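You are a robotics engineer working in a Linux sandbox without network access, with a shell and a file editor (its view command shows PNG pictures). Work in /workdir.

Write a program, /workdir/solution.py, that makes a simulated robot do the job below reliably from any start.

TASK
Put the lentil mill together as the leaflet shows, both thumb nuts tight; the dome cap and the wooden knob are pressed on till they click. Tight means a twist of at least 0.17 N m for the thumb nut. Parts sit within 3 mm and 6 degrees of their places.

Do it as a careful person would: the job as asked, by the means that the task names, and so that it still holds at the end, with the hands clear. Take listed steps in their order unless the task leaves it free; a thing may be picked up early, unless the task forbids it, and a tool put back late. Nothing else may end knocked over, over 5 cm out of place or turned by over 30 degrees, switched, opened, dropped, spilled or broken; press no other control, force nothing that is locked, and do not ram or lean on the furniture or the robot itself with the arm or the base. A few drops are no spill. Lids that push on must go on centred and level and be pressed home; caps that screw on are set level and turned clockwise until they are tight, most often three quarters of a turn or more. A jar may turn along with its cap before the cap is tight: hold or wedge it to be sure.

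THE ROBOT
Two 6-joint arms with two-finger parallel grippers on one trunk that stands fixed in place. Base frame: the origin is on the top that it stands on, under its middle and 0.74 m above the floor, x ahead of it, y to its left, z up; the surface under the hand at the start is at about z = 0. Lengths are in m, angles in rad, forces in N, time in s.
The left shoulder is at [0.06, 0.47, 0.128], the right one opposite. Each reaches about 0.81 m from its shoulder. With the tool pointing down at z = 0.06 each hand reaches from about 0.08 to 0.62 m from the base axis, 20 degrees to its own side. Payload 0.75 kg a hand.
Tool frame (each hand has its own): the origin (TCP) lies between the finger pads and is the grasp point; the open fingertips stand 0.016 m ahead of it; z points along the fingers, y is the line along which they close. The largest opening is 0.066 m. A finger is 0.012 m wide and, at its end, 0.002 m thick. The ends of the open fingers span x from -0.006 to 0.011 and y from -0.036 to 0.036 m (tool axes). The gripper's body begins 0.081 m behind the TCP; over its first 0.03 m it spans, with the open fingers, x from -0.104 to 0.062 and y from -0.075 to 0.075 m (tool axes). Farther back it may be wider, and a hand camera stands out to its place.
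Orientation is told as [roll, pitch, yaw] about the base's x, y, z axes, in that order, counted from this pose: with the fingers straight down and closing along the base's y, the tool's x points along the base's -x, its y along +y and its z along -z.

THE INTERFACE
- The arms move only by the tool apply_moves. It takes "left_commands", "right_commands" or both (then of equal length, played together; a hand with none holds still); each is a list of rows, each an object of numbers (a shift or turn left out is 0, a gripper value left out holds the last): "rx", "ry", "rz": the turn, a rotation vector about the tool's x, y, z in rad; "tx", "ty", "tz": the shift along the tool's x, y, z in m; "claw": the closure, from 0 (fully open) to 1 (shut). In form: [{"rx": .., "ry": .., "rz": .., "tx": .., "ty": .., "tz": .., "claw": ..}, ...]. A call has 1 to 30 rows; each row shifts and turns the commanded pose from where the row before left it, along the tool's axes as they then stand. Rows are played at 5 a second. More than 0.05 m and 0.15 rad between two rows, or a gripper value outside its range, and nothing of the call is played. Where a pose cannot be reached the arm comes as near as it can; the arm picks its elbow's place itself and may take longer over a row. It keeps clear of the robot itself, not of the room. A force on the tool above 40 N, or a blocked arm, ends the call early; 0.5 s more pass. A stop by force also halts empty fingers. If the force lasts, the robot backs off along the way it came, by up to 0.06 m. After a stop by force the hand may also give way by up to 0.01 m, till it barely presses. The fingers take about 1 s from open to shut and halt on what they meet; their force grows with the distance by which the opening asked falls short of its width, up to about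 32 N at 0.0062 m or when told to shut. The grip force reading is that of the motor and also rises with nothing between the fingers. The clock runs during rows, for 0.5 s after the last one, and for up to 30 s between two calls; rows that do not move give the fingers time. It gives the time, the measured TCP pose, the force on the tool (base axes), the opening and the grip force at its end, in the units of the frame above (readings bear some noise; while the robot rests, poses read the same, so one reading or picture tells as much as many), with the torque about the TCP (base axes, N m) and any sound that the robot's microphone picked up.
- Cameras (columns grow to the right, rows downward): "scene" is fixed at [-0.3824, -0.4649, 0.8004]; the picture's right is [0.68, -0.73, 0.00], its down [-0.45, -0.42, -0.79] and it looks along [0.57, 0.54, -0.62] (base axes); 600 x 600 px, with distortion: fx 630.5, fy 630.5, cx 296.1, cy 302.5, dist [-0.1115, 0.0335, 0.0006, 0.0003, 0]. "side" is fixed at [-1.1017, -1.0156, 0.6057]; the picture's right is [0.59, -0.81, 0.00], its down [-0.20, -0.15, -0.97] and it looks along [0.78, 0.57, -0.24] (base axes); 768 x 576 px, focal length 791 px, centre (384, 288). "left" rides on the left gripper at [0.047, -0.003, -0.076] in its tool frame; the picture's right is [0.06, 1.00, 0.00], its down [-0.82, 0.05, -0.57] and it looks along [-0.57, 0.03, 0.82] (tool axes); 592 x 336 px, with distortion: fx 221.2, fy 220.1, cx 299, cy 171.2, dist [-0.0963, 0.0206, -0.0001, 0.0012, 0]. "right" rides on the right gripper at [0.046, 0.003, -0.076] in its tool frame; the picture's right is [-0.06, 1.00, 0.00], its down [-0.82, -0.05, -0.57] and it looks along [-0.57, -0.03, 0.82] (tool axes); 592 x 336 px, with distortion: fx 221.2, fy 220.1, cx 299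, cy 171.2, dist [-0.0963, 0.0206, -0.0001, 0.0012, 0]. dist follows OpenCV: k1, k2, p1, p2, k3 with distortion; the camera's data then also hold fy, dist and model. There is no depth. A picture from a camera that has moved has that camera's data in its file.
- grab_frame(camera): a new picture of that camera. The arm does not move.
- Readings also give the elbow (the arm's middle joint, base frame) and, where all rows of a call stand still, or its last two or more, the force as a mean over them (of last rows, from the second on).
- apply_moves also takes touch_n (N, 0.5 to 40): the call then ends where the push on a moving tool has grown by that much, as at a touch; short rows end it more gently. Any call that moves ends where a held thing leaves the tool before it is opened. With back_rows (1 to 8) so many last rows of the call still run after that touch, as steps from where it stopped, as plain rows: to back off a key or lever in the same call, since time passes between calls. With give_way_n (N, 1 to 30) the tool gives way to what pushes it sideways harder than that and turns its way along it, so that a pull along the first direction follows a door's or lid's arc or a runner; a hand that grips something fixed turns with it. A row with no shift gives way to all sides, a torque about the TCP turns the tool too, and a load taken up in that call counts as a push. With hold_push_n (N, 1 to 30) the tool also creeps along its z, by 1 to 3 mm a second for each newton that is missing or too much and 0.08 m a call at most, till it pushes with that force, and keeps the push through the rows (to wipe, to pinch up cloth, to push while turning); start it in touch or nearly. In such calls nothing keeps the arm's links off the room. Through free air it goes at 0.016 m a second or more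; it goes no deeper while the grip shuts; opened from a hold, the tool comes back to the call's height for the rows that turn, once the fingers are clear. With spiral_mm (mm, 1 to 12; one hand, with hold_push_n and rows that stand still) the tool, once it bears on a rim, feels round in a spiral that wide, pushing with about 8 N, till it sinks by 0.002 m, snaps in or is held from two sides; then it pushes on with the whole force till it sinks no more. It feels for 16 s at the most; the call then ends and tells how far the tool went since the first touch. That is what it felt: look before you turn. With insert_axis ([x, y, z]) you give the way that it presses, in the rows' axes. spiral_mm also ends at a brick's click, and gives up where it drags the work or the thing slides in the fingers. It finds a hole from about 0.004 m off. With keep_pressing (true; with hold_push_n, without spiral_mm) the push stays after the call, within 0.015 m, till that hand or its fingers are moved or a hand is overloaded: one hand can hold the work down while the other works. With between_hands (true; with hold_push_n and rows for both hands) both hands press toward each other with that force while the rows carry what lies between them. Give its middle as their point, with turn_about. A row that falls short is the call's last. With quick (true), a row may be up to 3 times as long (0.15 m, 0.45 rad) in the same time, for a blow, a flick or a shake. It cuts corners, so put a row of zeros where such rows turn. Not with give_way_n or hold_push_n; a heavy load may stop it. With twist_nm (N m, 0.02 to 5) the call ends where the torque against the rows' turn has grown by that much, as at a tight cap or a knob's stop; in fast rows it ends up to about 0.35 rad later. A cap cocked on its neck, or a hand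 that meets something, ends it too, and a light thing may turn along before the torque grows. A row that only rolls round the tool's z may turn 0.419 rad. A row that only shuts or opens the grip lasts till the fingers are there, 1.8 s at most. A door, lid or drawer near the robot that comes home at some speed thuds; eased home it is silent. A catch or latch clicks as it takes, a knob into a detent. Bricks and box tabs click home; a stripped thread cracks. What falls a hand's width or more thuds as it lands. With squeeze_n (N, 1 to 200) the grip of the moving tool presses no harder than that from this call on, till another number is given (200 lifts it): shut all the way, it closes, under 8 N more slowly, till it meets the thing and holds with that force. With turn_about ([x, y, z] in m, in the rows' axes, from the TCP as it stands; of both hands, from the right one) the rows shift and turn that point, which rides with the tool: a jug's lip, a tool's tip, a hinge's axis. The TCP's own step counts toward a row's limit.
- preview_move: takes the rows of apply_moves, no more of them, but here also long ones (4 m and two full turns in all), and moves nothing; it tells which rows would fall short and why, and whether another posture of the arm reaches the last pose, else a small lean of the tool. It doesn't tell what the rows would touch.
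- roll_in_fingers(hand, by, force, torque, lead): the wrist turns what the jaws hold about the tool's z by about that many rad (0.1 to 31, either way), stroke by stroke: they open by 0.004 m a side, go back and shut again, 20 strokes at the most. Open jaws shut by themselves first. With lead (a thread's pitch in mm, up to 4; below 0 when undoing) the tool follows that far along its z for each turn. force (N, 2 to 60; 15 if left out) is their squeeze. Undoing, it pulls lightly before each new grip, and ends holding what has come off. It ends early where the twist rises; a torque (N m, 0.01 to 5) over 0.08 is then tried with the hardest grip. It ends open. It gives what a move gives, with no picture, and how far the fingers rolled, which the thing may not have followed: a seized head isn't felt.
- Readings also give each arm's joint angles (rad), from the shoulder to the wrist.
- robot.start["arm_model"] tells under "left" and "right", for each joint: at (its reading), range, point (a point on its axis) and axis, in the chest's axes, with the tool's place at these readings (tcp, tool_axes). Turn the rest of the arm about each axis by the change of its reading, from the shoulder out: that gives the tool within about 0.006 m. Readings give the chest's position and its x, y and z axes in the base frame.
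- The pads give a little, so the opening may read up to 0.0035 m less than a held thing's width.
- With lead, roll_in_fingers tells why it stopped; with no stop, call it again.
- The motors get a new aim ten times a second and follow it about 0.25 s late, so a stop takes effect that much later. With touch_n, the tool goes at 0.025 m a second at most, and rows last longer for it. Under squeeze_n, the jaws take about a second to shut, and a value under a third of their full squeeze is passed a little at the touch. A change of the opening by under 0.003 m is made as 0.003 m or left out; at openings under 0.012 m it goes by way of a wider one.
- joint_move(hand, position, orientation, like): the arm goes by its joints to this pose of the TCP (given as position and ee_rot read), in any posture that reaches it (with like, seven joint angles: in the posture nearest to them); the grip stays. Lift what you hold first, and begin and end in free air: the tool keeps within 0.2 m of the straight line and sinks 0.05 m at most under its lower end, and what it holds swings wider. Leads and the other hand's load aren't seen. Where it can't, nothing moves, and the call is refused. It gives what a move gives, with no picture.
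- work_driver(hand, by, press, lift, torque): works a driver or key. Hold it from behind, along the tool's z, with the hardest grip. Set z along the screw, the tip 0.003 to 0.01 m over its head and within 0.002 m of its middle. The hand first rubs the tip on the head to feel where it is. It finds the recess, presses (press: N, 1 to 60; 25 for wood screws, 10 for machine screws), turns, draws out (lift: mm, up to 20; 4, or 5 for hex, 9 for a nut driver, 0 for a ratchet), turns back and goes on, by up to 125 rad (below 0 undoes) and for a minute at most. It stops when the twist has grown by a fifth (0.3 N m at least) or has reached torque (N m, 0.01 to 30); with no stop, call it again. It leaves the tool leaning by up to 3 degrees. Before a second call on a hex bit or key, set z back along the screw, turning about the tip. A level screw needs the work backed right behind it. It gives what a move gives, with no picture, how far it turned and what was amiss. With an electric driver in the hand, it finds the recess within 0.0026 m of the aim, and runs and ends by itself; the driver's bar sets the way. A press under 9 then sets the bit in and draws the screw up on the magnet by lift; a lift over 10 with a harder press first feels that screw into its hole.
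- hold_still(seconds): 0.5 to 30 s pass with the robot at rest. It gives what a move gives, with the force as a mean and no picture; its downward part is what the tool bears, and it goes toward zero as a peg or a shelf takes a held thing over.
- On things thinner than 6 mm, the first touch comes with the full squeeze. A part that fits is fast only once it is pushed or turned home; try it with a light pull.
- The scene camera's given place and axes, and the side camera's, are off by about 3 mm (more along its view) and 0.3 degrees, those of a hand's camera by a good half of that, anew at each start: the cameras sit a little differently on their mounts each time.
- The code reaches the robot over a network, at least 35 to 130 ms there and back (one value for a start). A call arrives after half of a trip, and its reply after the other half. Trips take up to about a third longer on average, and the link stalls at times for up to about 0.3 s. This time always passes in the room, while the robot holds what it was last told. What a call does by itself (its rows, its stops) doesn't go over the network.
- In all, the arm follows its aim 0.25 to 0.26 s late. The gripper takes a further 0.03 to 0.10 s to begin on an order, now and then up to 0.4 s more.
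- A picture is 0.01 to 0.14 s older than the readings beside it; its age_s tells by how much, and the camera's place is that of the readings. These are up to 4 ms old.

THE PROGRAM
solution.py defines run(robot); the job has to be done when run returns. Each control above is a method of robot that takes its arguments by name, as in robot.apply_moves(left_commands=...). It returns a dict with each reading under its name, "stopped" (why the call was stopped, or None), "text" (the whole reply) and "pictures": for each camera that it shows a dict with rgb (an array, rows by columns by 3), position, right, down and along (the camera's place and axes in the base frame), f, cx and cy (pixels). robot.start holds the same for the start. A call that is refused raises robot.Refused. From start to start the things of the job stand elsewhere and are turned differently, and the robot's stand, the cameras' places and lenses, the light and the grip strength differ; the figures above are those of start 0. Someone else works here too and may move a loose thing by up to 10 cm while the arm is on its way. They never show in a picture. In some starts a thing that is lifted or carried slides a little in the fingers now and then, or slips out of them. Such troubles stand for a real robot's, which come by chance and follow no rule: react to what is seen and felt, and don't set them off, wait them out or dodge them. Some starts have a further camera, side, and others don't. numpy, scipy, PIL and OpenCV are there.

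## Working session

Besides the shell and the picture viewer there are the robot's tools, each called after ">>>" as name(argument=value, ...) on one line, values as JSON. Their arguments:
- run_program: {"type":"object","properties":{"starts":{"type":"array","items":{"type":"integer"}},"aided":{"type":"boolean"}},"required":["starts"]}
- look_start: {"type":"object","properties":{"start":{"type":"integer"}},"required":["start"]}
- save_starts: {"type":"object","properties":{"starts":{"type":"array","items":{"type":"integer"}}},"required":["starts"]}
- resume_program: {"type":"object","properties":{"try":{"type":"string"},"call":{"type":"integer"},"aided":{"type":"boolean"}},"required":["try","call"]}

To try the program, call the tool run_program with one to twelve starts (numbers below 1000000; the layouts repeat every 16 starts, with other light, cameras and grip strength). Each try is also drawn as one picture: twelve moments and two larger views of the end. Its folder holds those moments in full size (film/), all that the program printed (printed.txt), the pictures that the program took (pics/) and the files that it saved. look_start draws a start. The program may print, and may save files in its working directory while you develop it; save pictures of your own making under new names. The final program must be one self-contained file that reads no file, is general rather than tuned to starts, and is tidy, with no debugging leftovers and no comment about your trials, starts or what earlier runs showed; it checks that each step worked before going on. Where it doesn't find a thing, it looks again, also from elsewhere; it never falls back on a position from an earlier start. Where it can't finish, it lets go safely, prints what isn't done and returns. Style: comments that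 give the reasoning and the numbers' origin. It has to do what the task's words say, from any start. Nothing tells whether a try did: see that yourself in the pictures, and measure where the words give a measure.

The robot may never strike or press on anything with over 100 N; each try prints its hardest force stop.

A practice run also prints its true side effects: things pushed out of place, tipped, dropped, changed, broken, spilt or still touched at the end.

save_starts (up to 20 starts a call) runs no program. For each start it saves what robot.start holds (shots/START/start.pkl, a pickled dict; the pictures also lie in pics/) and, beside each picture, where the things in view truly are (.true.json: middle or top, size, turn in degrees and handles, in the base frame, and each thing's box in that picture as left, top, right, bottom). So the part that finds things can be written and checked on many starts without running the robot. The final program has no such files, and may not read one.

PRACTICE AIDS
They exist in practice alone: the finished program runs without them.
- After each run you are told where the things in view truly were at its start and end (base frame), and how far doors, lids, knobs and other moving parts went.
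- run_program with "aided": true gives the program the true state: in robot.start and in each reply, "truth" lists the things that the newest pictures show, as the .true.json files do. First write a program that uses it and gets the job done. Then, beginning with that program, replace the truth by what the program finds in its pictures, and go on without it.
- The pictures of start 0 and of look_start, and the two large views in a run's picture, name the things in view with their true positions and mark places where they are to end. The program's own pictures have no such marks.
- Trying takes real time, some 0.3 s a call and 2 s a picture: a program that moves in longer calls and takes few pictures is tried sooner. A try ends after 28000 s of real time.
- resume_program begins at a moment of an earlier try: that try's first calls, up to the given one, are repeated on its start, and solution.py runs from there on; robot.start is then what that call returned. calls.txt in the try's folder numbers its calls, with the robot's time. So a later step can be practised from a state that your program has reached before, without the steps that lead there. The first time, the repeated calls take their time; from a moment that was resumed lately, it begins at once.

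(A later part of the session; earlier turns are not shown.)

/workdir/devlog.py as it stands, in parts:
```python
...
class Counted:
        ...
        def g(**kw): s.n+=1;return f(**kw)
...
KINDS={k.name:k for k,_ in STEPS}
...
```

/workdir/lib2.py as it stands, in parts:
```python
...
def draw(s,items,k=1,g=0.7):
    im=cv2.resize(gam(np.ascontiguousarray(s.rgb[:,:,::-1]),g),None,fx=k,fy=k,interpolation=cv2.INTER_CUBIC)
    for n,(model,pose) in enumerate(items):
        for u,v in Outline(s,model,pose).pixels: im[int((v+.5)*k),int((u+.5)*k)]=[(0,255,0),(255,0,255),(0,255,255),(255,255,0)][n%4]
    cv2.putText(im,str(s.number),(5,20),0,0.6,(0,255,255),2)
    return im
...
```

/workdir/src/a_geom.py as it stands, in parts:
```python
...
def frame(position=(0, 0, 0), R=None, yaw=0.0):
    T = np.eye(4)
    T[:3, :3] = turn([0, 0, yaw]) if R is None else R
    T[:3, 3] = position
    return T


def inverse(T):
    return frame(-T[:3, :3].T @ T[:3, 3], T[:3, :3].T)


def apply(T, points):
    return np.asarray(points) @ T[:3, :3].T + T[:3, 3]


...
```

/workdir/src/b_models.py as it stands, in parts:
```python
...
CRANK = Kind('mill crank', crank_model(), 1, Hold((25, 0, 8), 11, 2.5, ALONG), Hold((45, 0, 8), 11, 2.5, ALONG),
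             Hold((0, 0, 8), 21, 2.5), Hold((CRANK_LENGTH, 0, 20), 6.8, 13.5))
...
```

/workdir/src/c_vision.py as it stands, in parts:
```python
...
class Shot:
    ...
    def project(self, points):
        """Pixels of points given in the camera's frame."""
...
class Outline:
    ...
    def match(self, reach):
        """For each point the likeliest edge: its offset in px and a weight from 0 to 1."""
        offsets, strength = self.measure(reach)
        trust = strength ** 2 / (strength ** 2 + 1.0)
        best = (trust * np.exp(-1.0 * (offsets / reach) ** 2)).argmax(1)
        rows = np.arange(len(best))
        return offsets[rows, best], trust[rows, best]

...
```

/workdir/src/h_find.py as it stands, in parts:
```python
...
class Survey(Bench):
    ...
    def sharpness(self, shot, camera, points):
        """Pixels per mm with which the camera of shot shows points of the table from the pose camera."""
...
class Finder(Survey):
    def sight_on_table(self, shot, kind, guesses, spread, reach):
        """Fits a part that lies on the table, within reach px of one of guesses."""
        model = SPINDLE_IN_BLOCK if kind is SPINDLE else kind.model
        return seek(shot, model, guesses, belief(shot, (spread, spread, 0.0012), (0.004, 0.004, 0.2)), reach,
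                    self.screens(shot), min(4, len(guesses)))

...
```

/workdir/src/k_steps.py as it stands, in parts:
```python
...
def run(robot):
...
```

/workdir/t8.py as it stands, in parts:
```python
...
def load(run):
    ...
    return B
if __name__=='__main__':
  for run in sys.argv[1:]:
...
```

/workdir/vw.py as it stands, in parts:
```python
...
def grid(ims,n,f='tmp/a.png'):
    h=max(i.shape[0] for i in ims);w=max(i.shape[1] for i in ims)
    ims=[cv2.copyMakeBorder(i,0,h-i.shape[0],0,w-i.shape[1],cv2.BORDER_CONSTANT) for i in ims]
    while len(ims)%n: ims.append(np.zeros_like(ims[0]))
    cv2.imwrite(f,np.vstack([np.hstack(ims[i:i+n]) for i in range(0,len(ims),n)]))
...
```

>>> run_program(starts=[65,34,37,38,41,42,28,29,30,31,32,20], aided=true)

```text
start 65: the program ran to its end; ended at 560 s after 313 calls; force stops 0; side effects: none; picture: runs/022_start65/film.png
truly, at the start (base frame, m): flour drawer middle [0.366, 0.301, 0.019], turned -83.0 degrees; spindle middle [0.416, -0.093, 0.059], turned -100.0 degrees; cone burr middle [0.396, -0.167, 0.01], turned 67.0 degrees; ring burr middle [0.181, -0.051, 0.01], turned -142.0 degrees; hopper middle [0.371, 0.438, 0.018], turned 14.0 degrees; spacer collar middle [0.225, 0.045, 0.005], turned -36.0 degrees; mill crank middle [0.283, -0.086, 0.013], turned 12.0 degrees; thumb nut middle [0.204, 0.242, 0.008], turned 60.0 degrees; thumb nut middle [0.195, 0.146, 0.008], turned -59.0 degrees; dome cap middle [0.143, -0.131, 0.007], turned -61.0 degrees; wooden knob middle [0.263, -0.221, 0.015], turned -156.0 degrees; spindle block middle [0.416, -0.093, 0.009], turned -100.0 degrees; mill leaflet middle [0.587, 0.139, 0.133], turned -91.0 degrees; red tape gun middle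 [0.364, -0.365, 0.029], turned 0.0 degrees
truly, at the end (base frame, m): flour drawer middle [0.368, 0.304, 0.019], turned -85.0 degrees; spindle middle [0.181, -0.003, 0.054], turned -111.0 degrees; cone burr middle [0.392, -0.168, 0.01], turned 71.0 degrees; ring burr middle [0.185, -0.053, 0.01], turned -141.0 degrees; hopper middle [0.205, 0.298, 0.018], turned 2.0 degrees; spacer collar middle [0.222, -0.002, 0.005], turned -86.0 degrees; mill crank middle [0.28, -0.122, 0.013], turned 60.0 degrees; thumb nut middle [0.199, 0.237, 0.01], turned 83.0 degrees; thumb nut middle [0.182, 0.174, 0.008], turned -51.0 degrees; dome cap middle [0.215, -0.04, 0.007], turned -34.0 degrees; wooden knob middle [0.095, 0.042, 0.015], turned 33.0 degrees; wheat box middle [0.382, -0.491, 0.02], turned -92.0 degrees; mung bean box middle [0.308, -0.491, 0.02], turned -88.0 degrees; red tape gun middle [0.364, -0.365, 0.029], turned 0.0 degrees; cress seed box middle [0.456, -0.491, 0.02], turned -94.0 degrees; red pepper tin middle [0.232, -0.491, 0.02], turned -90.0 degrees

start 34: the program crashed; ended at 326 s after 160 calls; force stops 0; side effects: none; picture: runs/022_start34/film.png
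truly, at the start (base frame, m): flour drawer middle [0.192, 0.134, 0.019], turned 3.0 degrees; spindle middle [0.377, -0.127, 0.059], turned -111.0 degrees; cone burr middle [0.268, -0.084, 0.01], turned 51.0 degrees; ring burr middle [0.184, 0.007, 0.01], turned -34.0 degrees; hopper middle [0.254, 0.347, 0.018], turned 147.0 degrees; spacer collar middle [0.429, 0.126, 0.005], turned 83.0 degrees; mill crank middle [0.24, -0.241, 0.013], turned 168.0 degrees; thumb nut middle [0.428, 0.194, 0.008], turned -164.0 degrees; thumb nut middle [0.382, 0.242, 0.008], turned -101.0 degrees; dome cap middle [0.271, -0.13, 0.007], turned -1.0 degrees; wooden knob middle [0.395, -0.25, 0.015], turned 77.0 degrees; spindle block middle [0.377, -0.127, 0.009], turned -111.0 degrees; mill leaflet middle [0.591, 0.018, 0.133], turned -98.0 degrees; red tape gun middle [0.364, -0.365, 0.029], turned 0.0 degrees
truly, at the end (base frame, m): flour drawer middle [0.192, 0.134, 0.019], turned 3.0 degrees; spindle middle [0.377, -0.127, 0.059], turned -111.0 degrees; cone burr middle [0.268, -0.084, 0.01], turned 51.0 degrees; ring burr middle [0.184, 0.007, 0.01], turned -34.0 degrees; hopper middle [0.254, 0.347, 0.018], turned 147.0 degrees; spacer collar middle [0.429, 0.126, 0.005], turned 83.0 degrees; mill crank middle [0.24, -0.241, 0.013], turned 168.0 degrees; thumb nut middle [0.428, 0.194, 0.008], turned -164.0 degrees; thumb nut middle [0.382, 0.242, 0.008], turned -101.0 degrees; dome cap middle [0.271, -0.13, 0.007], turned -1.0 degrees; wooden knob middle [0.395, -0.25, 0.015], turned 77.0 degrees; wheat box middle [0.382, -0.491, 0.02], turned -92.0 degrees; mung bean box middle [0.308, -0.491, 0.02], turned -88.0 degrees; red tape gun middle [0.364, -0.365, 0.029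], turned 0.0 degrees; cress seed box middle [0.456, -0.491, 0.02], turned -94.0 degrees; red pepper tin middle [0.232, -0.491, 0.02], turned -90.0 degrees
truly, parts that move: brown carton left bottom flap turns from 90 (shut) to 0 (open) degrees: 0 at the start, 0 to 0 on the way, 0 at the end
Traceback (most recent call last):
  File "solution.py", line 2439, in run
    robot=Counted(robot);job=Job(robot);job.prepare();job.search(job.first_shots)
                                                      ~~~~~~~~~~^^^^^^^^^^^^^^^^^
  File "solution.py", line 1632, in search
    raise Trouble('the %s is not to be found' % self.those('missing')[0].kind.name)
<run_path>.Trouble: the dome cap is not to be found

start 37: the program crashed; ended at 313 s after 159 calls; force stops 0; side effects: none; picture: runs/022_start37/film.png
truly, at the start (base frame, m): flour drawer middle [0.187, 0.189, 0.019], turned -106.0 degrees; spindle middle [0.404, -0.115, 0.059], turned -63.0 degrees; cone burr middle [0.438, 0.117, 0.01], turned 85.0 degrees; ring burr middle [0.097, 0.025, 0.01], turned -84.0 degrees; hopper middle [0.339, 0.375, 0.018], turned -124.0 degrees; spacer collar middle [0.249, -0.02, 0.005], turned 177.0 degrees; mill crank middle [0.293, -0.204, 0.013], turned 92.0 degrees; thumb nut middle [0.288, 0.225, 0.008], turned 163.0 degrees; thumb nut middle [0.195, -0.012, 0.008], turned -151.0 degrees; dome cap middle [0.527, -0.212, 0.007], turned 142.0 degrees; wooden knob middle [0.357, -0.213, 0.015], turned -6.0 degrees; spindle block middle [0.404, -0.115, 0.009], turned -63.0 degrees; red tape gun middle [0.364, -0.365, 0.029], turned 0.0 degrees; mill leaflet middle [0.62, 0.122, 0.133], turned -89.0 degrees
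truly, at the end (base frame, m): flour drawer middle [0.187, 0.189, 0.019], turned -106.0 degrees; spindle middle [0.404, -0.115, 0.059], turned -63.0 degrees; cone burr middle [0.438, 0.117, 0.01], turned 85.0 degrees; ring burr middle [0.097, 0.025, 0.01], turned -84.0 degrees; hopper middle [0.339, 0.375, 0.018], turned -124.0 degrees; spacer collar middle [0.249, -0.02, 0.005], turned 177.0 degrees; mill crank middle [0.293, -0.204, 0.013], turned 92.0 degrees; thumb nut middle [0.288, 0.225, 0.008], turned 163.0 degrees; thumb nut middle [0.195, -0.012, 0.008], turned -151.0 degrees; dome cap middle [0.527, -0.212, 0.007], turned 142.0 degrees; wooden knob middle [0.357, -0.213, 0.015], turned -6.0 degrees; wheat box middle [0.382, -0.491, 0.02], turned -92.0 degrees; red tape gun middle [0.364, -0.365, 0.029], turned 0.0 degrees; mung bean box middle [0.308, -0.491, 0.02], turned -88.0 degrees; cress seed box middle [0.456, -0.491, 0.02], turned -94.0 degrees; red pepper tin middle [0.232, -0.491, 0.02], turned -90.0 degrees
truly, parts that move: brown carton left wall turns from 90 (shut) to 0 (open) degrees: 2 at the start, 2 to 2 on the way, 2 at the end; brown carton left bottom flap turns from 90 (shut) to 0 (open) degrees: 0 at the start, 0 to 0 on the way, 0 at the end
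Traceback (most recent call last):
  File "solution.py", line 2439, in run
    robot=Counted(robot);job=Job(robot);job.prepare();job.search(job.first_shots)
                                                      ~~~~~~~~~~^^^^^^^^^^^^^^^^^
  File "solution.py", line 1632, in search
    raise Trouble('the %s is not to be found' % self.those('missing')[0].kind.name)
<run_path>.Trouble: the dome cap is not to be found

start 38: the program ran to its end; ended at 530 s after 315 calls; force stops 0; side effects: none; picture: runs/022_start38/film.png
truly, at the start (base frame, m): flour drawer middle [0.188, 0.213, 0.019], turned 44.0 degrees; spindle middle [0.446, -0.087, 0.059], turned -110.0 degrees; cone burr middle [0.29, -0.204, 0.01], turned 121.0 degrees; ring burr middle [0.213, -0.078, 0.01], turned -31.0 degrees; hopper middle [0.458, 0.378, 0.018], turned -100.0 degrees; spacer collar middle [0.235, -0.195, 0.005], turned 108.0 degrees; mill crank middle [0.435, -0.242, 0.013], turned -90.0 degrees; thumb nut middle [0.191, 0.327, 0.008], turned 25.0 degrees; thumb nut middle [0.205, 0.008, 0.008], turned 106.0 degrees; dome cap middle [0.215, -0.152, 0.007], turned 60.0 degrees; wooden knob middle [0.451, 0.03, 0.015], turned 7.0 degrees; spindle block middle [0.446, -0.087, 0.009], turned -110.0 degrees; mill leaflet middle [0.616, 0.02, 0.133], turned -89.0 degrees; red tape gun middle [0.364, -0.365, 0.029], turned 0.0 degrees
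truly, at the end (base frame, m): flour drawer middle [0.165, 0.132, 0.019], turned 31.0 degrees; spindle middle [0.14, 0.036, 0.054], turned -158.0 degrees; cone burr middle [0.271, -0.111, 0.01], turned 129.0 degrees; ring burr middle [0.213, -0.076, 0.01], turned -29.0 degrees; hopper middle [0.301, 0.318, 0.018], turned -120.0 degrees; spacer collar middle [0.248, -0.005, 0.01], turned 116.0 degrees; mill crank middle [0.164, -0.117, 0.013], turned -128.0 degrees; thumb nut middle [0.137, -0.022, 0.008], turned 19.0 degrees; thumb nut middle [0.176, -0.022, 0.008], turned 71.0 degrees; dome cap middle [0.214, -0.151, 0.007], turned 66.0 degrees; wooden knob middle [0.334, -0.135, 0.012], turned 136.0 degrees; wheat box middle [0.382, -0.491, 0.02], turned -92.0 degrees; mung bean box middle [0.308, -0.491, 0.02], turned -88.0 degrees; red tape gun middle [0.364, -0.365, 0.029], turned 0.0 degrees; cress seed box middle [0.456, -0.491, 0.02], turned -94.0 degrees; red pepper tin middle [0.232, -0.491, 0.02], turned -90.0 degrees
truly, parts that move: brown carton left wall turns from 90 (shut) to 0 (open) degrees: 2 at the start, 2 to 2 on the way, 2 at the end; brown carton left bottom flap turns from 90 (shut) to 0 (open) degrees: 0 at the start, 0 to 0 on the way, 0 at the end; brown carton front bottom flap turns from 90 (shut) to 0 (open) degrees: 0 at the start, 0 to 0 on the way, 0 at the end

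start 41: the program ran to its end; ended at 503 s after 293 calls; force stops 0; side effects: none; picture: runs/022_start41/film.png
truly, at the start (base frame, m): flour drawer middle [0.202, 0.224, 0.019], turned 104.0 degrees; spindle middle [0.404, -0.074, 0.059], turned -89.0 degrees; cone burr middle [0.23, 0.103, 0.01], turned 110.0 degrees; ring burr middle [0.304, -0.121, 0.01], turned 14.0 degrees; hopper middle [0.302, 0.425, 0.018], turned 176.0 degrees; spacer collar middle [0.401, -0.219, 0.005], turned -65.0 degrees; mill crank middle [0.403, -0.141, 0.013], turned -23.0 degrees; thumb nut middle [0.379, 0.242, 0.008], turned 34.0 degrees; thumb nut middle [0.207, 0.021, 0.008], turned 124.0 degrees; dome cap middle [0.233, -0.243, 0.007], turned 128.0 degrees; wooden knob middle [0.221, -0.062, 0.015], turned 76.0 degrees; spindle block middle [0.404, -0.074, 0.009], turned -89.0 degrees; mill leaflet middle [0.568, -0.019, 0.133], turned -92.0 degrees; red tape gun middle [0.364, -0.365, 0.029], turned 0.0 degrees
truly, at the end (base frame, m): flour drawer middle [0.163, 0.1, 0.019], turned 172.0 degrees; spindle middle [0.141, 0.02, 0.054], turned -148.0 degrees; cone burr middle [0.22, -0.039, 0.01], turned 68.0 degrees; ring burr middle [0.281, -0.12, 0.01], turned 29.0 degrees; hopper middle [0.299, 0.426, 0.018], turned 176.0 degrees; spacer collar middle [0.242, -0.004, 0.005], turned -23.0 degrees; mill crank middle [0.228, -0.132, 0.007], turned -107.0 degrees; thumb nut middle [0.378, 0.241, 0.008], turned 31.0 degrees; thumb nut middle [0.206, 0.023, 0.008], turned 122.0 degrees; dome cap middle [0.178, -0.021, 0.007], turned 127.0 degrees; wooden knob middle [0.174, -0.074, 0.015], turned 131.0 degrees; wheat box middle [0.382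, -0.491, 0.02], turned -92.0 degrees; red tape gun middle [0.364, -0.365, 0.029], turned 0.0 degrees; mung bean box middle [0.308, -0.491, 0.02], turned -88.0 degrees; cress seed box middle [0.456, -0.491, 0.02], turned -94.0 degrees; red pepper tin middle [0.232, -0.491, 0.02], turned -90.0 degrees
truly, parts that move: brown carton left wall turns from 90 (shut) to 0 (open) degrees: 2 at the start, 2 to 2 on the way, 2 at the end; brown carton left bottom flap turns from 90 (shut) to 0 (open) degrees: 0 at the start, 0 to 0 on the way, 0 at the end

start 42: the program ran to its end; ended at 560 s after 312 calls; force stops 0; side effects: none; picture: runs/022_start42/film.png
truly, at the start (base frame, m): flour drawer middle [0.168, 0.179, 0.019], turned -7.0 degrees; spindle middle [0.386, -0.072, 0.059], turned -89.0 degrees; cone burr middle [0.389, -0.145, 0.01], turned -136.0 degrees; ring burr middle [0.132, -0.056, 0.01], turned 162.0 degrees; hopper middle [0.327, 0.391, 0.018], turned -39.0 degrees; spacer collar middle [0.376, 0.25, 0.005], turned -157.0 degrees; mill crank middle [0.189, -0.161, 0.013], turned 137.0 degrees; thumb nut middle [0.272, -0.114, 0.008], turned -144.0 degrees; thumb nut middle [0.261, 0.036, 0.008], turned 21.0 degrees; dome cap middle [0.219, 0.045, 0.007], turned 161.0 degrees; wooden knob middle [0.27, -0.025, 0.015], turned 165.0 degrees; spindle block middle [0.386, -0.072, 0.009], turned -89.0 degrees; mill leaflet middle [0.616, 0.153, 0.133], turned -90.0 degrees; red tape gun middle [0.364, -0.365, 0.029], turned 0.0 degrees
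truly, at the end (base frame, m): flour drawer middle [0.168, 0.179, 0.019], turned -7.0 degrees; spindle middle [0.153, 0.019, 0.054], turned -140.0 degrees; cone burr middle [0.177, -0.048, 0.01], turned -120.0 degrees; ring burr middle [0.248, 0.191, 0.01], turned -89.0 degrees; hopper middle [0.273, 0.342, 0.018], turned -180.0 degrees; spacer collar middle [0.21, -0.016, 0.005], turned -156.0 degrees; mill crank middle [0.238, -0.115, 0.013], turned 128.0 degrees; thumb nut middle [0.172, 0.001, 0.008], turned 131.0 degrees; thumb nut middle [0.261, 0.041, 0.008], turned 7.0 degrees; dome cap middle [0.231, 0.137, 0.007], turned 165.0 degrees; wooden knob middle [0.283, -0.08, 0.015], turned 101.0 degrees; wheat box middle [0.382, -0.491, 0.02], turned -92.0 degrees; mung bean box middle [0.308, -0.491, 0.02], turned -88.0 degrees; red tape gun middle [0.364, -0.365, 0.029], turned 0.0 degrees; cress seed box middle [0.456, -0.491, 0.02], turned -94.0 degrees; brown carton left wall middle [0.35, -0.645, 0.011], turned to 2.0 degrees (shut 90.0, open 0.0)
truly, parts that move: brown carton left wall turns from 90 (shut) to 0 (open) degrees: 2 at the start, 2 to 2 on the way, 2 at the end; brown carton left bottom flap turns from 90 (shut) to 0 (open) degrees: 0 at the start, 0 to 0 on the way, 0 at the end; brown carton left top flap turns from 90 (shut) to 0 (open) degrees: 0 at the start, 0 to 0 on the way, 0 at the end

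start 28: the program ran to its end; ended at 275 s after 126 calls; force stops 0; side effects: none; picture: runs/022_start28/film.png
truly, at the start (base frame, m): flour drawer middle [0.154, 0.159, 0.019], turned -102.0 degrees; spindle middle [0.367, -0.077, 0.059], turned -89.0 degrees; cone burr middle [0.462, -0.251, 0.01], turned -24.0 degrees; ring burr middle [0.352, -0.155, 0.01], turned 4.0 degrees; hopper middle [0.237, 0.38, 0.018], turned 124.0 degrees; spacer collar middle [0.45, -0.159, 0.005], turned 113.0 degrees; mill crank middle [0.262, -0.094, 0.013], turned -52.0 degrees; thumb nut middle [0.235, 0.02, 0.008], turned -88.0 degrees; thumb nut middle [0.471, 0.38, 0.008], turned 80.0 degrees; dome cap middle [0.095, 0.003, 0.007], turned -28.0 degrees; wooden knob middle [0.082, -0.143, 0.015], turned 160.0 degrees; spindle block middle [0.367, -0.077, 0.009], turned -89.0 degrees; mill leaflet middle [0.594, 0.085, 0.133], turned -94.0 degrees; red tape gun middle [0.364, -0.365, 0.029], turned 0.0 degrees
truly, at the end (base frame, m): flour drawer middle [0.154, 0.159, 0.019], turned -102.0 degrees; spindle middle [0.367, -0.077, 0.059], turned -89.0 degrees; cone burr middle [0.462, -0.251, 0.01], turned -24.0 degrees; ring burr middle [0.352, -0.155, 0.01], turned 4.0 degrees; hopper middle [0.237, 0.38, 0.018], turned 124.0 degrees; spacer collar middle [0.45, -0.159, 0.005], turned 113.0 degrees; mill crank middle [0.262, -0.094, 0.013], turned -52.0 degrees; thumb nut middle [0.214, -0.018, 0.008], turned -59.0 degrees; thumb nut middle [0.471, 0.38, 0.008], turned 80.0 degrees; dome cap middle [0.095, 0.003, 0.007], turned -28.0 degrees; wooden knob middle [0.153, -0.192, 0.015], turned 171.0 degrees; wheat box middle [0.382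, -0.491, 0.02], turned -92.0 degrees; red tape gun middle [0.364, -0.365, 0.029], turned 0.0 degrees; mung bean box middle [0.308, -0.491, 0.02], turned -88.0 degrees; cress seed box middle [0.456, -0.491, 0.02], turned -94.0 degrees; red pepper tin middle [0.232, -0.491, 0.02], turned -90.0 degrees
Mishap with the flour drawer: no grip suits the flour drawer
Mishap with the flour drawer: no grip suits the flour drawer
Mishap with the flour drawer: no grip suits the flour drawer
Mishap with the flour drawer: no grip suits the flour drawer
Mishap with the flour drawer: no grip suits the flour drawer
Mishap with the flour drawer: no grip suits the flour drawer
Mishap with the flour drawer: no grip suits the flour drawer
Mishap with the flour drawer: no grip suits the flour drawer
Mishap with the flour drawer: no grip suits the flour drawer
Mishap with the flour drawer: no grip suits the flour drawer
Mishap with the flour drawer: no grip suits the flour drawer
Mishap with the flour drawer: no grip suits the flour drawer
Mishap with the flour drawer: no grip suits the flour drawer
Mishap with the flour drawer: no grip suits the flour drawer
Mishap with the flour drawer: no grip suits the flour drawer
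Mishap with the flour drawer: no grip suits the flour drawer
Mishap with the flour drawer: no grip suits the flour drawer
Mishap with the flour drawer: no grip suits the flour drawer
Giving up: too many mishaps with the flour drawer
Not fitted: flour drawer, spindle, cone burr, ring burr, hopper, thumb nut, thumb nut, spacer collar, mill crank, dome cap, wooden knob

start 29: the program ran to its end; ended at 233 s after 104 calls; force stops 0; side effects: none; picture: runs/022_start29/film.png
truly, at the start (base frame, m): flour drawer middle [0.207, 0.171, 0.019], turned -62.0 degrees; spindle middle [0.463, -0.079, 0.059], turned -57.0 degrees; cone burr middle [0.416, -0.168, 0.01], turned -68.0 degrees; ring burr middle [0.234, 0.005, 0.01], turned 119.0 degrees; hopper middle [0.265, 0.299, 0.018], turned 9.0 degrees; spacer collar middle [0.155, -0.102, 0.005], turned -14.0 degrees; mill crank middle [0.337, -0.099, 0.013], turned 123.0 degrees; thumb nut middle [0.461, 0.373, 0.008], turned -56.0 degrees; thumb nut middle [0.49, 0.043, 0.008], turned 156.0 degrees; dome cap middle [0.265, -0.093, 0.007], turned -36.0 degrees; wooden knob middle [0.468, -0.154, 0.015], turned 17.0 degrees; spindle block middle [0.463, -0.079, 0.009], turned -57.0 degrees; mill leaflet middle [0.625, 0.099, 0.133], turned -88.0 degrees; red tape gun middle [0.364, -0.365, 0.029], turned 0.0 degrees
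truly, at the end (base frame, m): flour drawer middle [0.207, 0.171, 0.019], turned -62.0 degrees; spindle middle [0.463, -0.079, 0.059], turned -57.0 degrees; cone burr middle [0.416, -0.168, 0.01], turned -68.0 degrees; ring burr middle [0.203, -0.041, 0.01], turned 150.0 degrees; hopper middle [0.265, 0.299, 0.018], turned 9.0 degrees; spacer collar middle [0.155, -0.102, 0.005], turned -14.0 degrees; mill crank middle [0.337, -0.099, 0.013], turned 123.0 degrees; thumb nut middle [0.461, 0.373, 0.008], turned -56.0 degrees; thumb nut middle [0.49, 0.043, 0.008], turned 156.0 degrees; dome cap middle [0.265, -0.093, 0.007], turned -36.0 degrees; wooden knob middle [0.468, -0.154, 0.015], turned 17.0 degrees; wheat box middle [0.382, -0.491, 0.02], turned -92.0 degrees; red tape gun middle [0.364, -0.365, 0.029], turned 0.0 degrees; mung bean box middle [0.308, -0.491, 0.02], turned -88.0 degrees; cress seed box middle [0.456, -0.491, 0.02], turned -94.0 degrees; red pepper tin middle [0.232, -0.491, 0.02], turned -90.0 degrees
Mishap with the flour drawer: no grip suits the flour drawer
Mishap with the flour drawer: no grip suits the flour drawer
Mishap with the flour drawer: no grip suits the flour drawer
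Mishap with the flour drawer: no grip suits the flour drawer
Mishap with the flour drawer: no grip suits the flour drawer
Mishap with the flour drawer: no grip suits the flour drawer
Mishap with the flour drawer: no grip suits the flour drawer
Mishap with the flour drawer: no grip suits the flour drawer
Mishap with the flour drawer: no grip suits the flour drawer
Mishap with the flour drawer: no grip suits the flour drawer
Mishap with the flour drawer: no grip suits the flour drawer
Mishap with the flour drawer: no grip suits the flour drawer
Mishap with the flour drawer: no grip suits the flour drawer
Mishap with the flour drawer: no grip suits the flour drawer
Mishap with the flour drawer: no grip suits the flour drawer
Mishap with the flour drawer: no grip suits the flour drawer
Mishap with the flour drawer: no grip suits the flour drawer
Mishap with the flour drawer: no grip suits the flour drawer
Giving up: too many mishaps with the flour drawer
Not fitted: flour drawer, spindle, cone burr, ring burr, hopper, thumb nut, thumb nut, spacer collar, mill crank, dome cap, wooden knob

start 30: the program ran to its end; ended at 1148 s after 660 calls; force stops 0; side effects: none; picture: runs/022_start30/film.png
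truly, at the start (base frame, m): flour drawer middle [0.203, 0.27, 0.019], turned -90.0 degrees; spindle middle [0.463, -0.051, 0.059], turned -117.0 degrees; cone burr middle [0.223, -0.061, 0.01], turned 110.0 degrees; ring burr middle [0.2, 0.075, 0.01], turned -94.0 degrees; hopper middle [0.235, 0.433, 0.018], turned 85.0 degrees; spacer collar middle [0.228, 0.169, 0.005], turned 51.0 degrees; mill crank middle [0.526, -0.17, 0.013], turned -148.0 degrees; thumb nut middle [0.331, 0.279, 0.008], turned 68.0 degrees; thumb nut middle [0.417, 0.387, 0.008], turned 79.0 degrees; dome cap middle [0.196, -0.163, 0.007], turned -5.0 degrees; wooden knob middle [0.272, -0.215, 0.015], turned -91.0 degrees; spindle block middle [0.463, -0.051, 0.009], turned -117.0 degrees; mill leaflet middle [0.621, 0.153, 0.133], turned -87.0 degrees; red tape gun middle [0.364, -0.315, 0.029], turned 0.0 degrees
truly, at the end (base frame, m): flour drawer middle [0.325, 0.12, 0.027], turned -90.0 degrees; spindle middle [0.345, 0.119, 0.098], turned -87.0 degrees; cone burr middle [0.345, 0.119, 0.076], turned 93.0 degrees; ring burr middle [0.345, 0.12, 0.076], turned -90.0 degrees; hopper middle [0.345, 0.119, 0.104], turned 90.0 degrees; spacer collar middle [0.346, 0.119, 0.127], turned -64.0 degrees; mill crank middle [0.346, 0.087, 0.143], turned -89.0 degrees; thumb nut middle [0.345, 0.05, 0.098], turned 31.0 degrees; thumb nut middle [0.345, 0.19, 0.098], turned 8.0 degrees; dome cap middle [0.345, 0.118, 0.152], turned -93.0 degrees; wooden knob middle [0.346, 0.053, 0.154], turned -79.0 degrees; wheat box middle [0.382, -0.441, 0.02], turned -92.0 degrees; mung bean box middle [0.308, -0.441, 0.02], turned -88.0 degrees; cress seed box middle [0.456, -0.441, 0.02], turned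 -94.0 degrees; red tape gun middle [0.364, -0.315, 0.029], turned 0.0 degrees; red pepper tin middle [0.232, -0.441, 0.02], turned -90.0 degrees
The mill is put together.

start 31: the program crashed; ended at 338 s after 161 calls; force stops 0; side effects: none; picture: runs/022_start31/film.png
truly, at the start (base frame, m): flour drawer middle [0.21, 0.224, 0.019], turned 2.0 degrees; spindle middle [0.395, -0.07, 0.059], turned -86.0 degrees; cone burr middle [0.376, 0.238, 0.01], turned 65.0 degrees; ring burr middle [0.089, -0.069, 0.01], turned 1.0 degrees; hopper middle [0.273, 0.387, 0.018], turned -97.0 degrees; spacer collar middle [0.167, 0.073, 0.005], turned 146.0 degrees; mill crank middle [0.376, -0.219, 0.013], turned -143.0 degrees; thumb nut middle [0.44, 0.353, 0.008], turned -31.0 degrees; thumb nut middle [0.17, 0.135, 0.008], turned -49.0 degrees; dome cap middle [0.542, -0.195, 0.007], turned 44.0 degrees; wooden knob middle [0.309, -0.148, 0.015], turned -154.0 degrees; mung bean box middle [0.308, -0.491, 0.02], turned -88.0 degrees; red pepper tin middle [0.232, -0.491, 0.02], turned -90.0 degrees; wheat box middle [0.382, -0.491, 0.02], turned -92.0 degrees; red tape gun middle [0.364, -0.365, 0.029], turned 0.0 degrees; cress seed box middle [0.456, -0.491, 0.02], turned -94.0 degrees
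truly, at the end (base frame, m): flour drawer middle [0.21, 0.224, 0.019], turned 2.0 degrees; spindle middle [0.395, -0.07, 0.059], turned -86.0 degrees; cone burr middle [0.376, 0.238, 0.01], turned 65.0 degrees; ring burr middle [0.089, -0.069, 0.01], turned 1.0 degrees; hopper middle [0.273, 0.387, 0.018], turned -97.0 degrees; spacer collar middle [0.167, 0.073, 0.005], turned 146.0 degrees; mill crank middle [0.376, -0.219, 0.013], turned -143.0 degrees; thumb nut middle [0.44, 0.353, 0.008], turned -31.0 degrees; thumb nut middle [0.17, 0.135, 0.008], turned -49.0 degrees; dome cap middle [0.542, -0.195, 0.007], turned 44.0 degrees; wooden knob middle [0.309, -0.148, 0.015], turned -154.0 degrees; wheat box middle [0.382, -0.491, 0.02], turned -92.0 degrees; mung bean box middle [0.308, -0.491, 0.02], turned -88.0 degrees; red tape gun middle [0.364, -0.365, 0.029], turned 0.0 degrees; cress seed box middle [0.456, -0.491, 0.02], turned -94.0 degrees; spindle block middle [0.395, -0.07, 0.009], turned -86.0 degrees
Traceback (most recent call last):
  File "solution.py", line 2439, in run
    robot=Counted(robot);job=Job(robot);job.prepare();job.search(job.first_shots)
                                                      ~~~~~~~~~~^^^^^^^^^^^^^^^^^
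  File "solution.py", line 1632, in search
    raise Trouble('the %s is not to be found' % self.those('missing')[0].kind.name)
<run_path>.Trouble: the mill crank is not to be found

start 32: the program ran to its end; ended at 1272 s after 724 calls; force stops 0; side effects: none; picture: runs/022_start32/film.png
truly, at the start (base frame, m): flour drawer middle [0.232, 0.301, 0.019], turned 39.0 degrees; spindle middle [0.405, -0.025, 0.059], turned -88.0 degrees; cone burr middle [0.136, -0.068, 0.01], turned 87.0 degrees; ring burr middle [0.275, -0.045, 0.01], turned 70.0 degrees; hopper middle [0.475, 0.406, 0.018], turned -176.0 degrees; spacer collar middle [0.122, -0.147, 0.005], turned 171.0 degrees; mill crank middle [0.164, 0.097, 0.013], turned 18.0 degrees; thumb nut middle [0.208, 0.186, 0.008], turned -146.0 degrees; thumb nut middle [0.363, 0.484, 0.008], turned 163.0 degrees; dome cap middle [0.396, -0.205, 0.007], turned -145.0 degrees; wooden knob middle [0.357, -0.094, 0.015], turned -97.0 degrees; mung bean box middle [0.308, -0.441, 0.02], turned -88.0 degrees; red pepper tin middle [0.232, -0.441, 0.02], turned -90.0 degrees; wheat box middle [0.382, -0.441, 0.02], turned -92.0 degrees; brown carton left bottom flap middle [0.258, -0.595, 0.011], turned to 0.0 degrees (shut 90.0, open 0.0); brown carton left wall middle [0.35, -0.595, 0.011], turned to 2.0 degrees (shut 90.0, open 0.0)
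truly, at the end (base frame, m): flour drawer middle [0.325, 0.12, 0.027], turned -91.0 degrees; spindle middle [0.345, 0.12, 0.098], turned -89.0 degrees; cone burr middle [0.345, 0.121, 0.076], turned 91.0 degrees; ring burr middle [0.345, 0.12, 0.076], turned 90.0 degrees; hopper middle [0.346, 0.12, 0.104], turned -90.0 degrees; spacer collar middle [0.345, 0.12, 0.127], turned -99.0 degrees; mill crank middle [0.345, 0.088, 0.143], turned -89.0 degrees; thumb nut middle [0.345, 0.19, 0.098], turned -172.0 degrees; thumb nut middle [0.345, 0.05, 0.098], turned 81.0 degrees; dome cap middle [0.345, 0.12, 0.151], turned -99.0 degrees; wooden knob middle [0.346, 0.055, 0.155], turned -54.0 degrees; wheat box middle [0.382, -0.441, 0.02], turned -92.0 degrees; mung bean box middle [0.308, -0.441, 0.02], turned -88.0 degrees; cress seed box middle [0.456, -0.441, 0.02], turned -94.0 degrees; red tape gun middle [0.364, -0.315, 0.029], turned 0.0 degrees; red pepper tin middle [0.232, -0.441, 0.02], turned -90.0 degrees
truly, parts that move: brown carton left bottom flap turns from 90 (shut) to 0 (open) degrees: 0 at the start, 0 to 0 on the way, 0 at the end; brown carton left wall turns from 90 (shut) to 0 (open) degrees: 2 at the start, 2 to 2 on the way, 2 at the end
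Mishap with the wooden knob: the knob does not go onto its pin
The mill is put together.

start 20: the program ran to its end; ended at 1050 s after 600 calls; force stops 0; side effects: none; picture: runs/022_start20/film.png
truly, at the start (base frame, m): flour drawer middle [0.212, 0.166, 0.019], turned -168.0 degrees; spindle middle [0.436, -0.083, 0.059], turned -107.0 degrees; cone burr middle [0.136, 0.05, 0.01], turned -53.0 degrees; ring burr middle [0.255, -0.099, 0.01], turned -169.0 degrees; hopper middle [0.238, 0.349, 0.018], turned -34.0 degrees; spacer collar middle [0.375, -0.27, 0.005], turned -171.0 degrees; mill crank middle [0.148, -0.16, 0.013], turned 92.0 degrees; thumb nut middle [0.448, 0.194, 0.008], turned 62.0 degrees; thumb nut middle [0.242, 0.062, 0.008], turned 110.0 degrees; dome cap middle [0.449, 0.135, 0.007], turned 3.0 degrees; wooden knob middle [0.318, -0.072, 0.015], turned -24.0 degrees; spindle block middle [0.436, -0.083, 0.009], turned -107.0 degrees; mill leaflet middle [0.584, 0.121, 0.133], turned -89.0 degrees; red tape gun middle [0.364, -0.365, 0.029], turned 0.0 degrees
truly, at the end (base frame, m): flour drawer middle [0.325, 0.07, 0.027], turned -91.0 degrees; spindle middle [0.345, 0.069, 0.098], turned -91.0 degrees; cone burr middle [0.344, 0.069, 0.076], turned 179.0 degrees; ring burr middle [0.345, 0.07, 0.076], turned -90.0 degrees; hopper middle [0.345, 0.069, 0.104], turned 90.0 degrees; spacer collar middle [0.345, 0.069, 0.128], turned -143.0 degrees; mill crank middle [0.344, 0.036, 0.143], turned -91.0 degrees; thumb nut middle [0.345, 0.14, 0.098], turned 77.0 degrees; thumb nut middle [0.345, 0.0, 0.098], turned 93.0 degrees; dome cap middle [0.345, 0.068, 0.152], turned 75.0 degrees; wooden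 knob middle [0.344, 0.003, 0.154], turned -13.0 degrees; wheat box middle [0.382, -0.491, 0.02], turned -92.0 degrees; red tape gun middle [0.364, -0.365, 0.029], turned 0.0 degrees; mung bean box middle [0.308, -0.491, 0.02], turned -88.0 degrees; cress seed box middle [0.456, -0.491, 0.02], turned -94.0 degrees; red pepper tin middle [0.232, -0.491, 0.02], turned -90.0 degrees
truly, parts that move: brown carton left wall turns from 90 (shut) to 0 (open) degrees: 2 at the start, 2 to 2 on the way, 2 at the end
The mill is put together.
```

```bash
cd /workdir; export OPENBLAS_NUM_THREADS=1; python3 - <<'E'
import re,glob
from collections import defaultdict
R=defaultdict(list)
for f in glob.glob('runs/022_start*/dev.txt'):
    for l in open(f):
        if l.startswith('DROP '):
            m=re.match(r'DROP (.*?) (0\.\d+) \[(.*?)\] (\[.*\])',l);T=eval(m[4]);g=[float(x) for x in m[3].split()]
            if T:
                t=min(T,key=lambda t:abs(t['centre'][0]*1e3-g[0])+abs(t['centre'][1]*1e3-g[1]));R[m[1]].append(f"h{m[2]}:{t['tilt']}/z{t['centre'][2]*1e3:.0f}")
        if l.startswith(('TROUBLE','skip','stop')) and f.split('/')[1][-2:] in('65','38','41','42'): print(f[5:16],l[:110].strip())
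for k,v in R.items(): print(k,v)
E
for r in 34 37 31; do grep -E "search|tour" runs/022_start$r/dev.txt | sed 's/np.float64//g' | cut -c1-150 | grep search | sed -n '1p;8p;12p;16p;20p;$p'; echo; done
```

```text
022_start41 TROUBLE thumb nut a pose is out of reach
022_start41 TROUBLE thumb nut a pose is out of reach
022_start41 TROUBLE wooden knob a pose is out of reach
022_start41 TROUBLE mill crank a pose is out of reach
022_start41 TROUBLE hopper a pose is out of reach
022_start41 stop a move fell short
022_start38 TROUBLE dome cap a pose is out of reach
022_start38 TROUBLE wooden knob a pose is out of reach
022_start38 TROUBLE ring burr a pose is out of reach
022_start42 TROUBLE dome cap the dome cap is not where it was
022_start42 TROUBLE thumb nut a pose is out of reach
022_start42 skip flour drawer
022_start65 TROUBLE thumb nut a pose is out of reach
022_start65 TROUBLE cone burr a pose is out of reach
022_start65 TROUBLE ring burr a pose is out of reach
022_start65 TROUBLE hopper stopped in row 10 (left hand): the arm was blocked (upper arm on something outside); the comman
022_start65 TROUBLE flour drawer a pose is out of reach
dome cap ['h0.12:0/z7', 'h0.12:180/z7']
spacer collar ['h0.12:0/z5', 'h0.08:90/z10', 'h0.08:0/z5', 'h0.03:0/z5']
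cone burr ['h0.12:0/z10', 'h0.05:0/z10', 'h0.05:0/z10']
ring burr ['h0.05:0/z10', 'h0.05:0/z10']
flour drawer ['h0.08:0/z19', 'h0.05:0/z19']
spindle ['h0.12:0/z54', 'h0.08:0/z54', 'h0.12:0/z54', 'h0.08:0/z54']
thumb nut ['h0.05:0/z8', 'h0.12:180/z8', 'h0.12:0/z8', 'h0.08:0/z8']
mill crank ['h0.12:0/z13', 'h0.05:0/z13', 'h0.08:0/z13']
hopper ['h0.03:0/z18', 'h0.12:0/z18']
wooden knob ['h0.08:0/z15', 'h0.03:180/z15']
   search 16 ['hopper', 'mill crank', 'wooden knob'] [('flour drawer', (0.61), (0.14)), ('spacer collar', (0.59), (0.06)), ('dome cap', (0.48), (0.32)
   search 23 [] [('wooden knob', (0.39), (0.54)), ('dome cap', (0.38), (1.81))]
   search 27 ['dome cap'] []
   search 31 ['dome cap'] []
   search 35 ['dome cap'] []
   search 45 ['dome cap'] []

   search 16 ['ring burr', 'hopper', 'mill crank', 'dome cap', 'wooden knob'] [('flour drawer', (0.69), (0.1))]
   search 23 ['ring burr'] [('mill crank', (0.46), (0.46)), ('wooden knob', (0.57), (0.24)), ('dome cap', (0.4), (0.37))]
   search 27 [] [('dome cap', (0.4), (0.37))]
   search 31 ['dome cap'] []
   search 35 ['dome cap'] []
   search 45 ['dome cap'] []

   search 16 ['ring burr', 'hopper', 'thumb nut', 'mill crank', 'dome cap', 'wooden knob'] [('flour drawer', (0.51), (0.18)), ('thumb nut', (0.61), (0
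   search 23 ['mill crank'] [('ring burr', (0.69), (0.22)), ('dome cap', (0.58), (0.21)), ('thumb nut', (0.46), (0.46))]
   search 27 ['mill crank'] [('dome cap', (0.48), (0.6)), ('thumb nut', (0.46), (0.46))]
   search 31 ['mill crank'] [('dome cap', (0.48), (0.6)), ('thumb nut', (0.46), (0.85))]
   search 35 ['mill crank'] [('thumb nut', (0.5), (1.56))]
   search 45 ['mill crank'] []
```

```bash
cd /workdir && export OPENBLAS_NUM_THREADS=1 && cat > q3.py <<'E'
from t8 import *
def crops(run,name,N=8,half=40,k=3,tags=('mill','tour')):
    job,T,truth=load(run);kind=KINDS[name];P=[p for kk,p in truth if kk is kind][0];L=[]
    for s in T:
        mid=apply(P,kind.cloud).mean(0,keepdims=True);sh=job.sharpness(s,s.pose,mid)[0]
        if sh>0.5: L.append((sh,s))
    ims=[]
    for sh,s in sorted(L,key=lambda x:-x[0])[:N]:
        z=job.sight_on_table(s,kind,[P@frame(yaw=t) for t in((0,) if kind is not CRANK else (0,-.05,.05))],0.01,10);u,v=s.project(apply(inverse(s.pose),apply(P,kind.cloud).mean(0))).astype(int)
        im=draw(s,[(kind.model,z.pose)] if z else [],k,0.8);im=cv2.copyMakeBorder(im,half*k,half*k,half*k,half*k,0)[v*k:(v+2*half)*k,u*k:(u+2*half)*k].copy()
        cv2.putText(im,f'{run[-2:]}#{s.number} s{sh:.2f} {z.score if z else 0:.2f}',(2,14),0,0.45,(0,255,255),1);ims.append(im)
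    return ims+[np.zeros_like(ims[0])]*(N-len(ims))
if __name__=='__main__':
    grid(crops('022_start34','dome cap',6,28,4)+crops('022_start37','dome cap',6,28,4)+crops('022_start31','mill crank',6,56,2),6)
E
python3 q3.py
```

```text
(no output)
```

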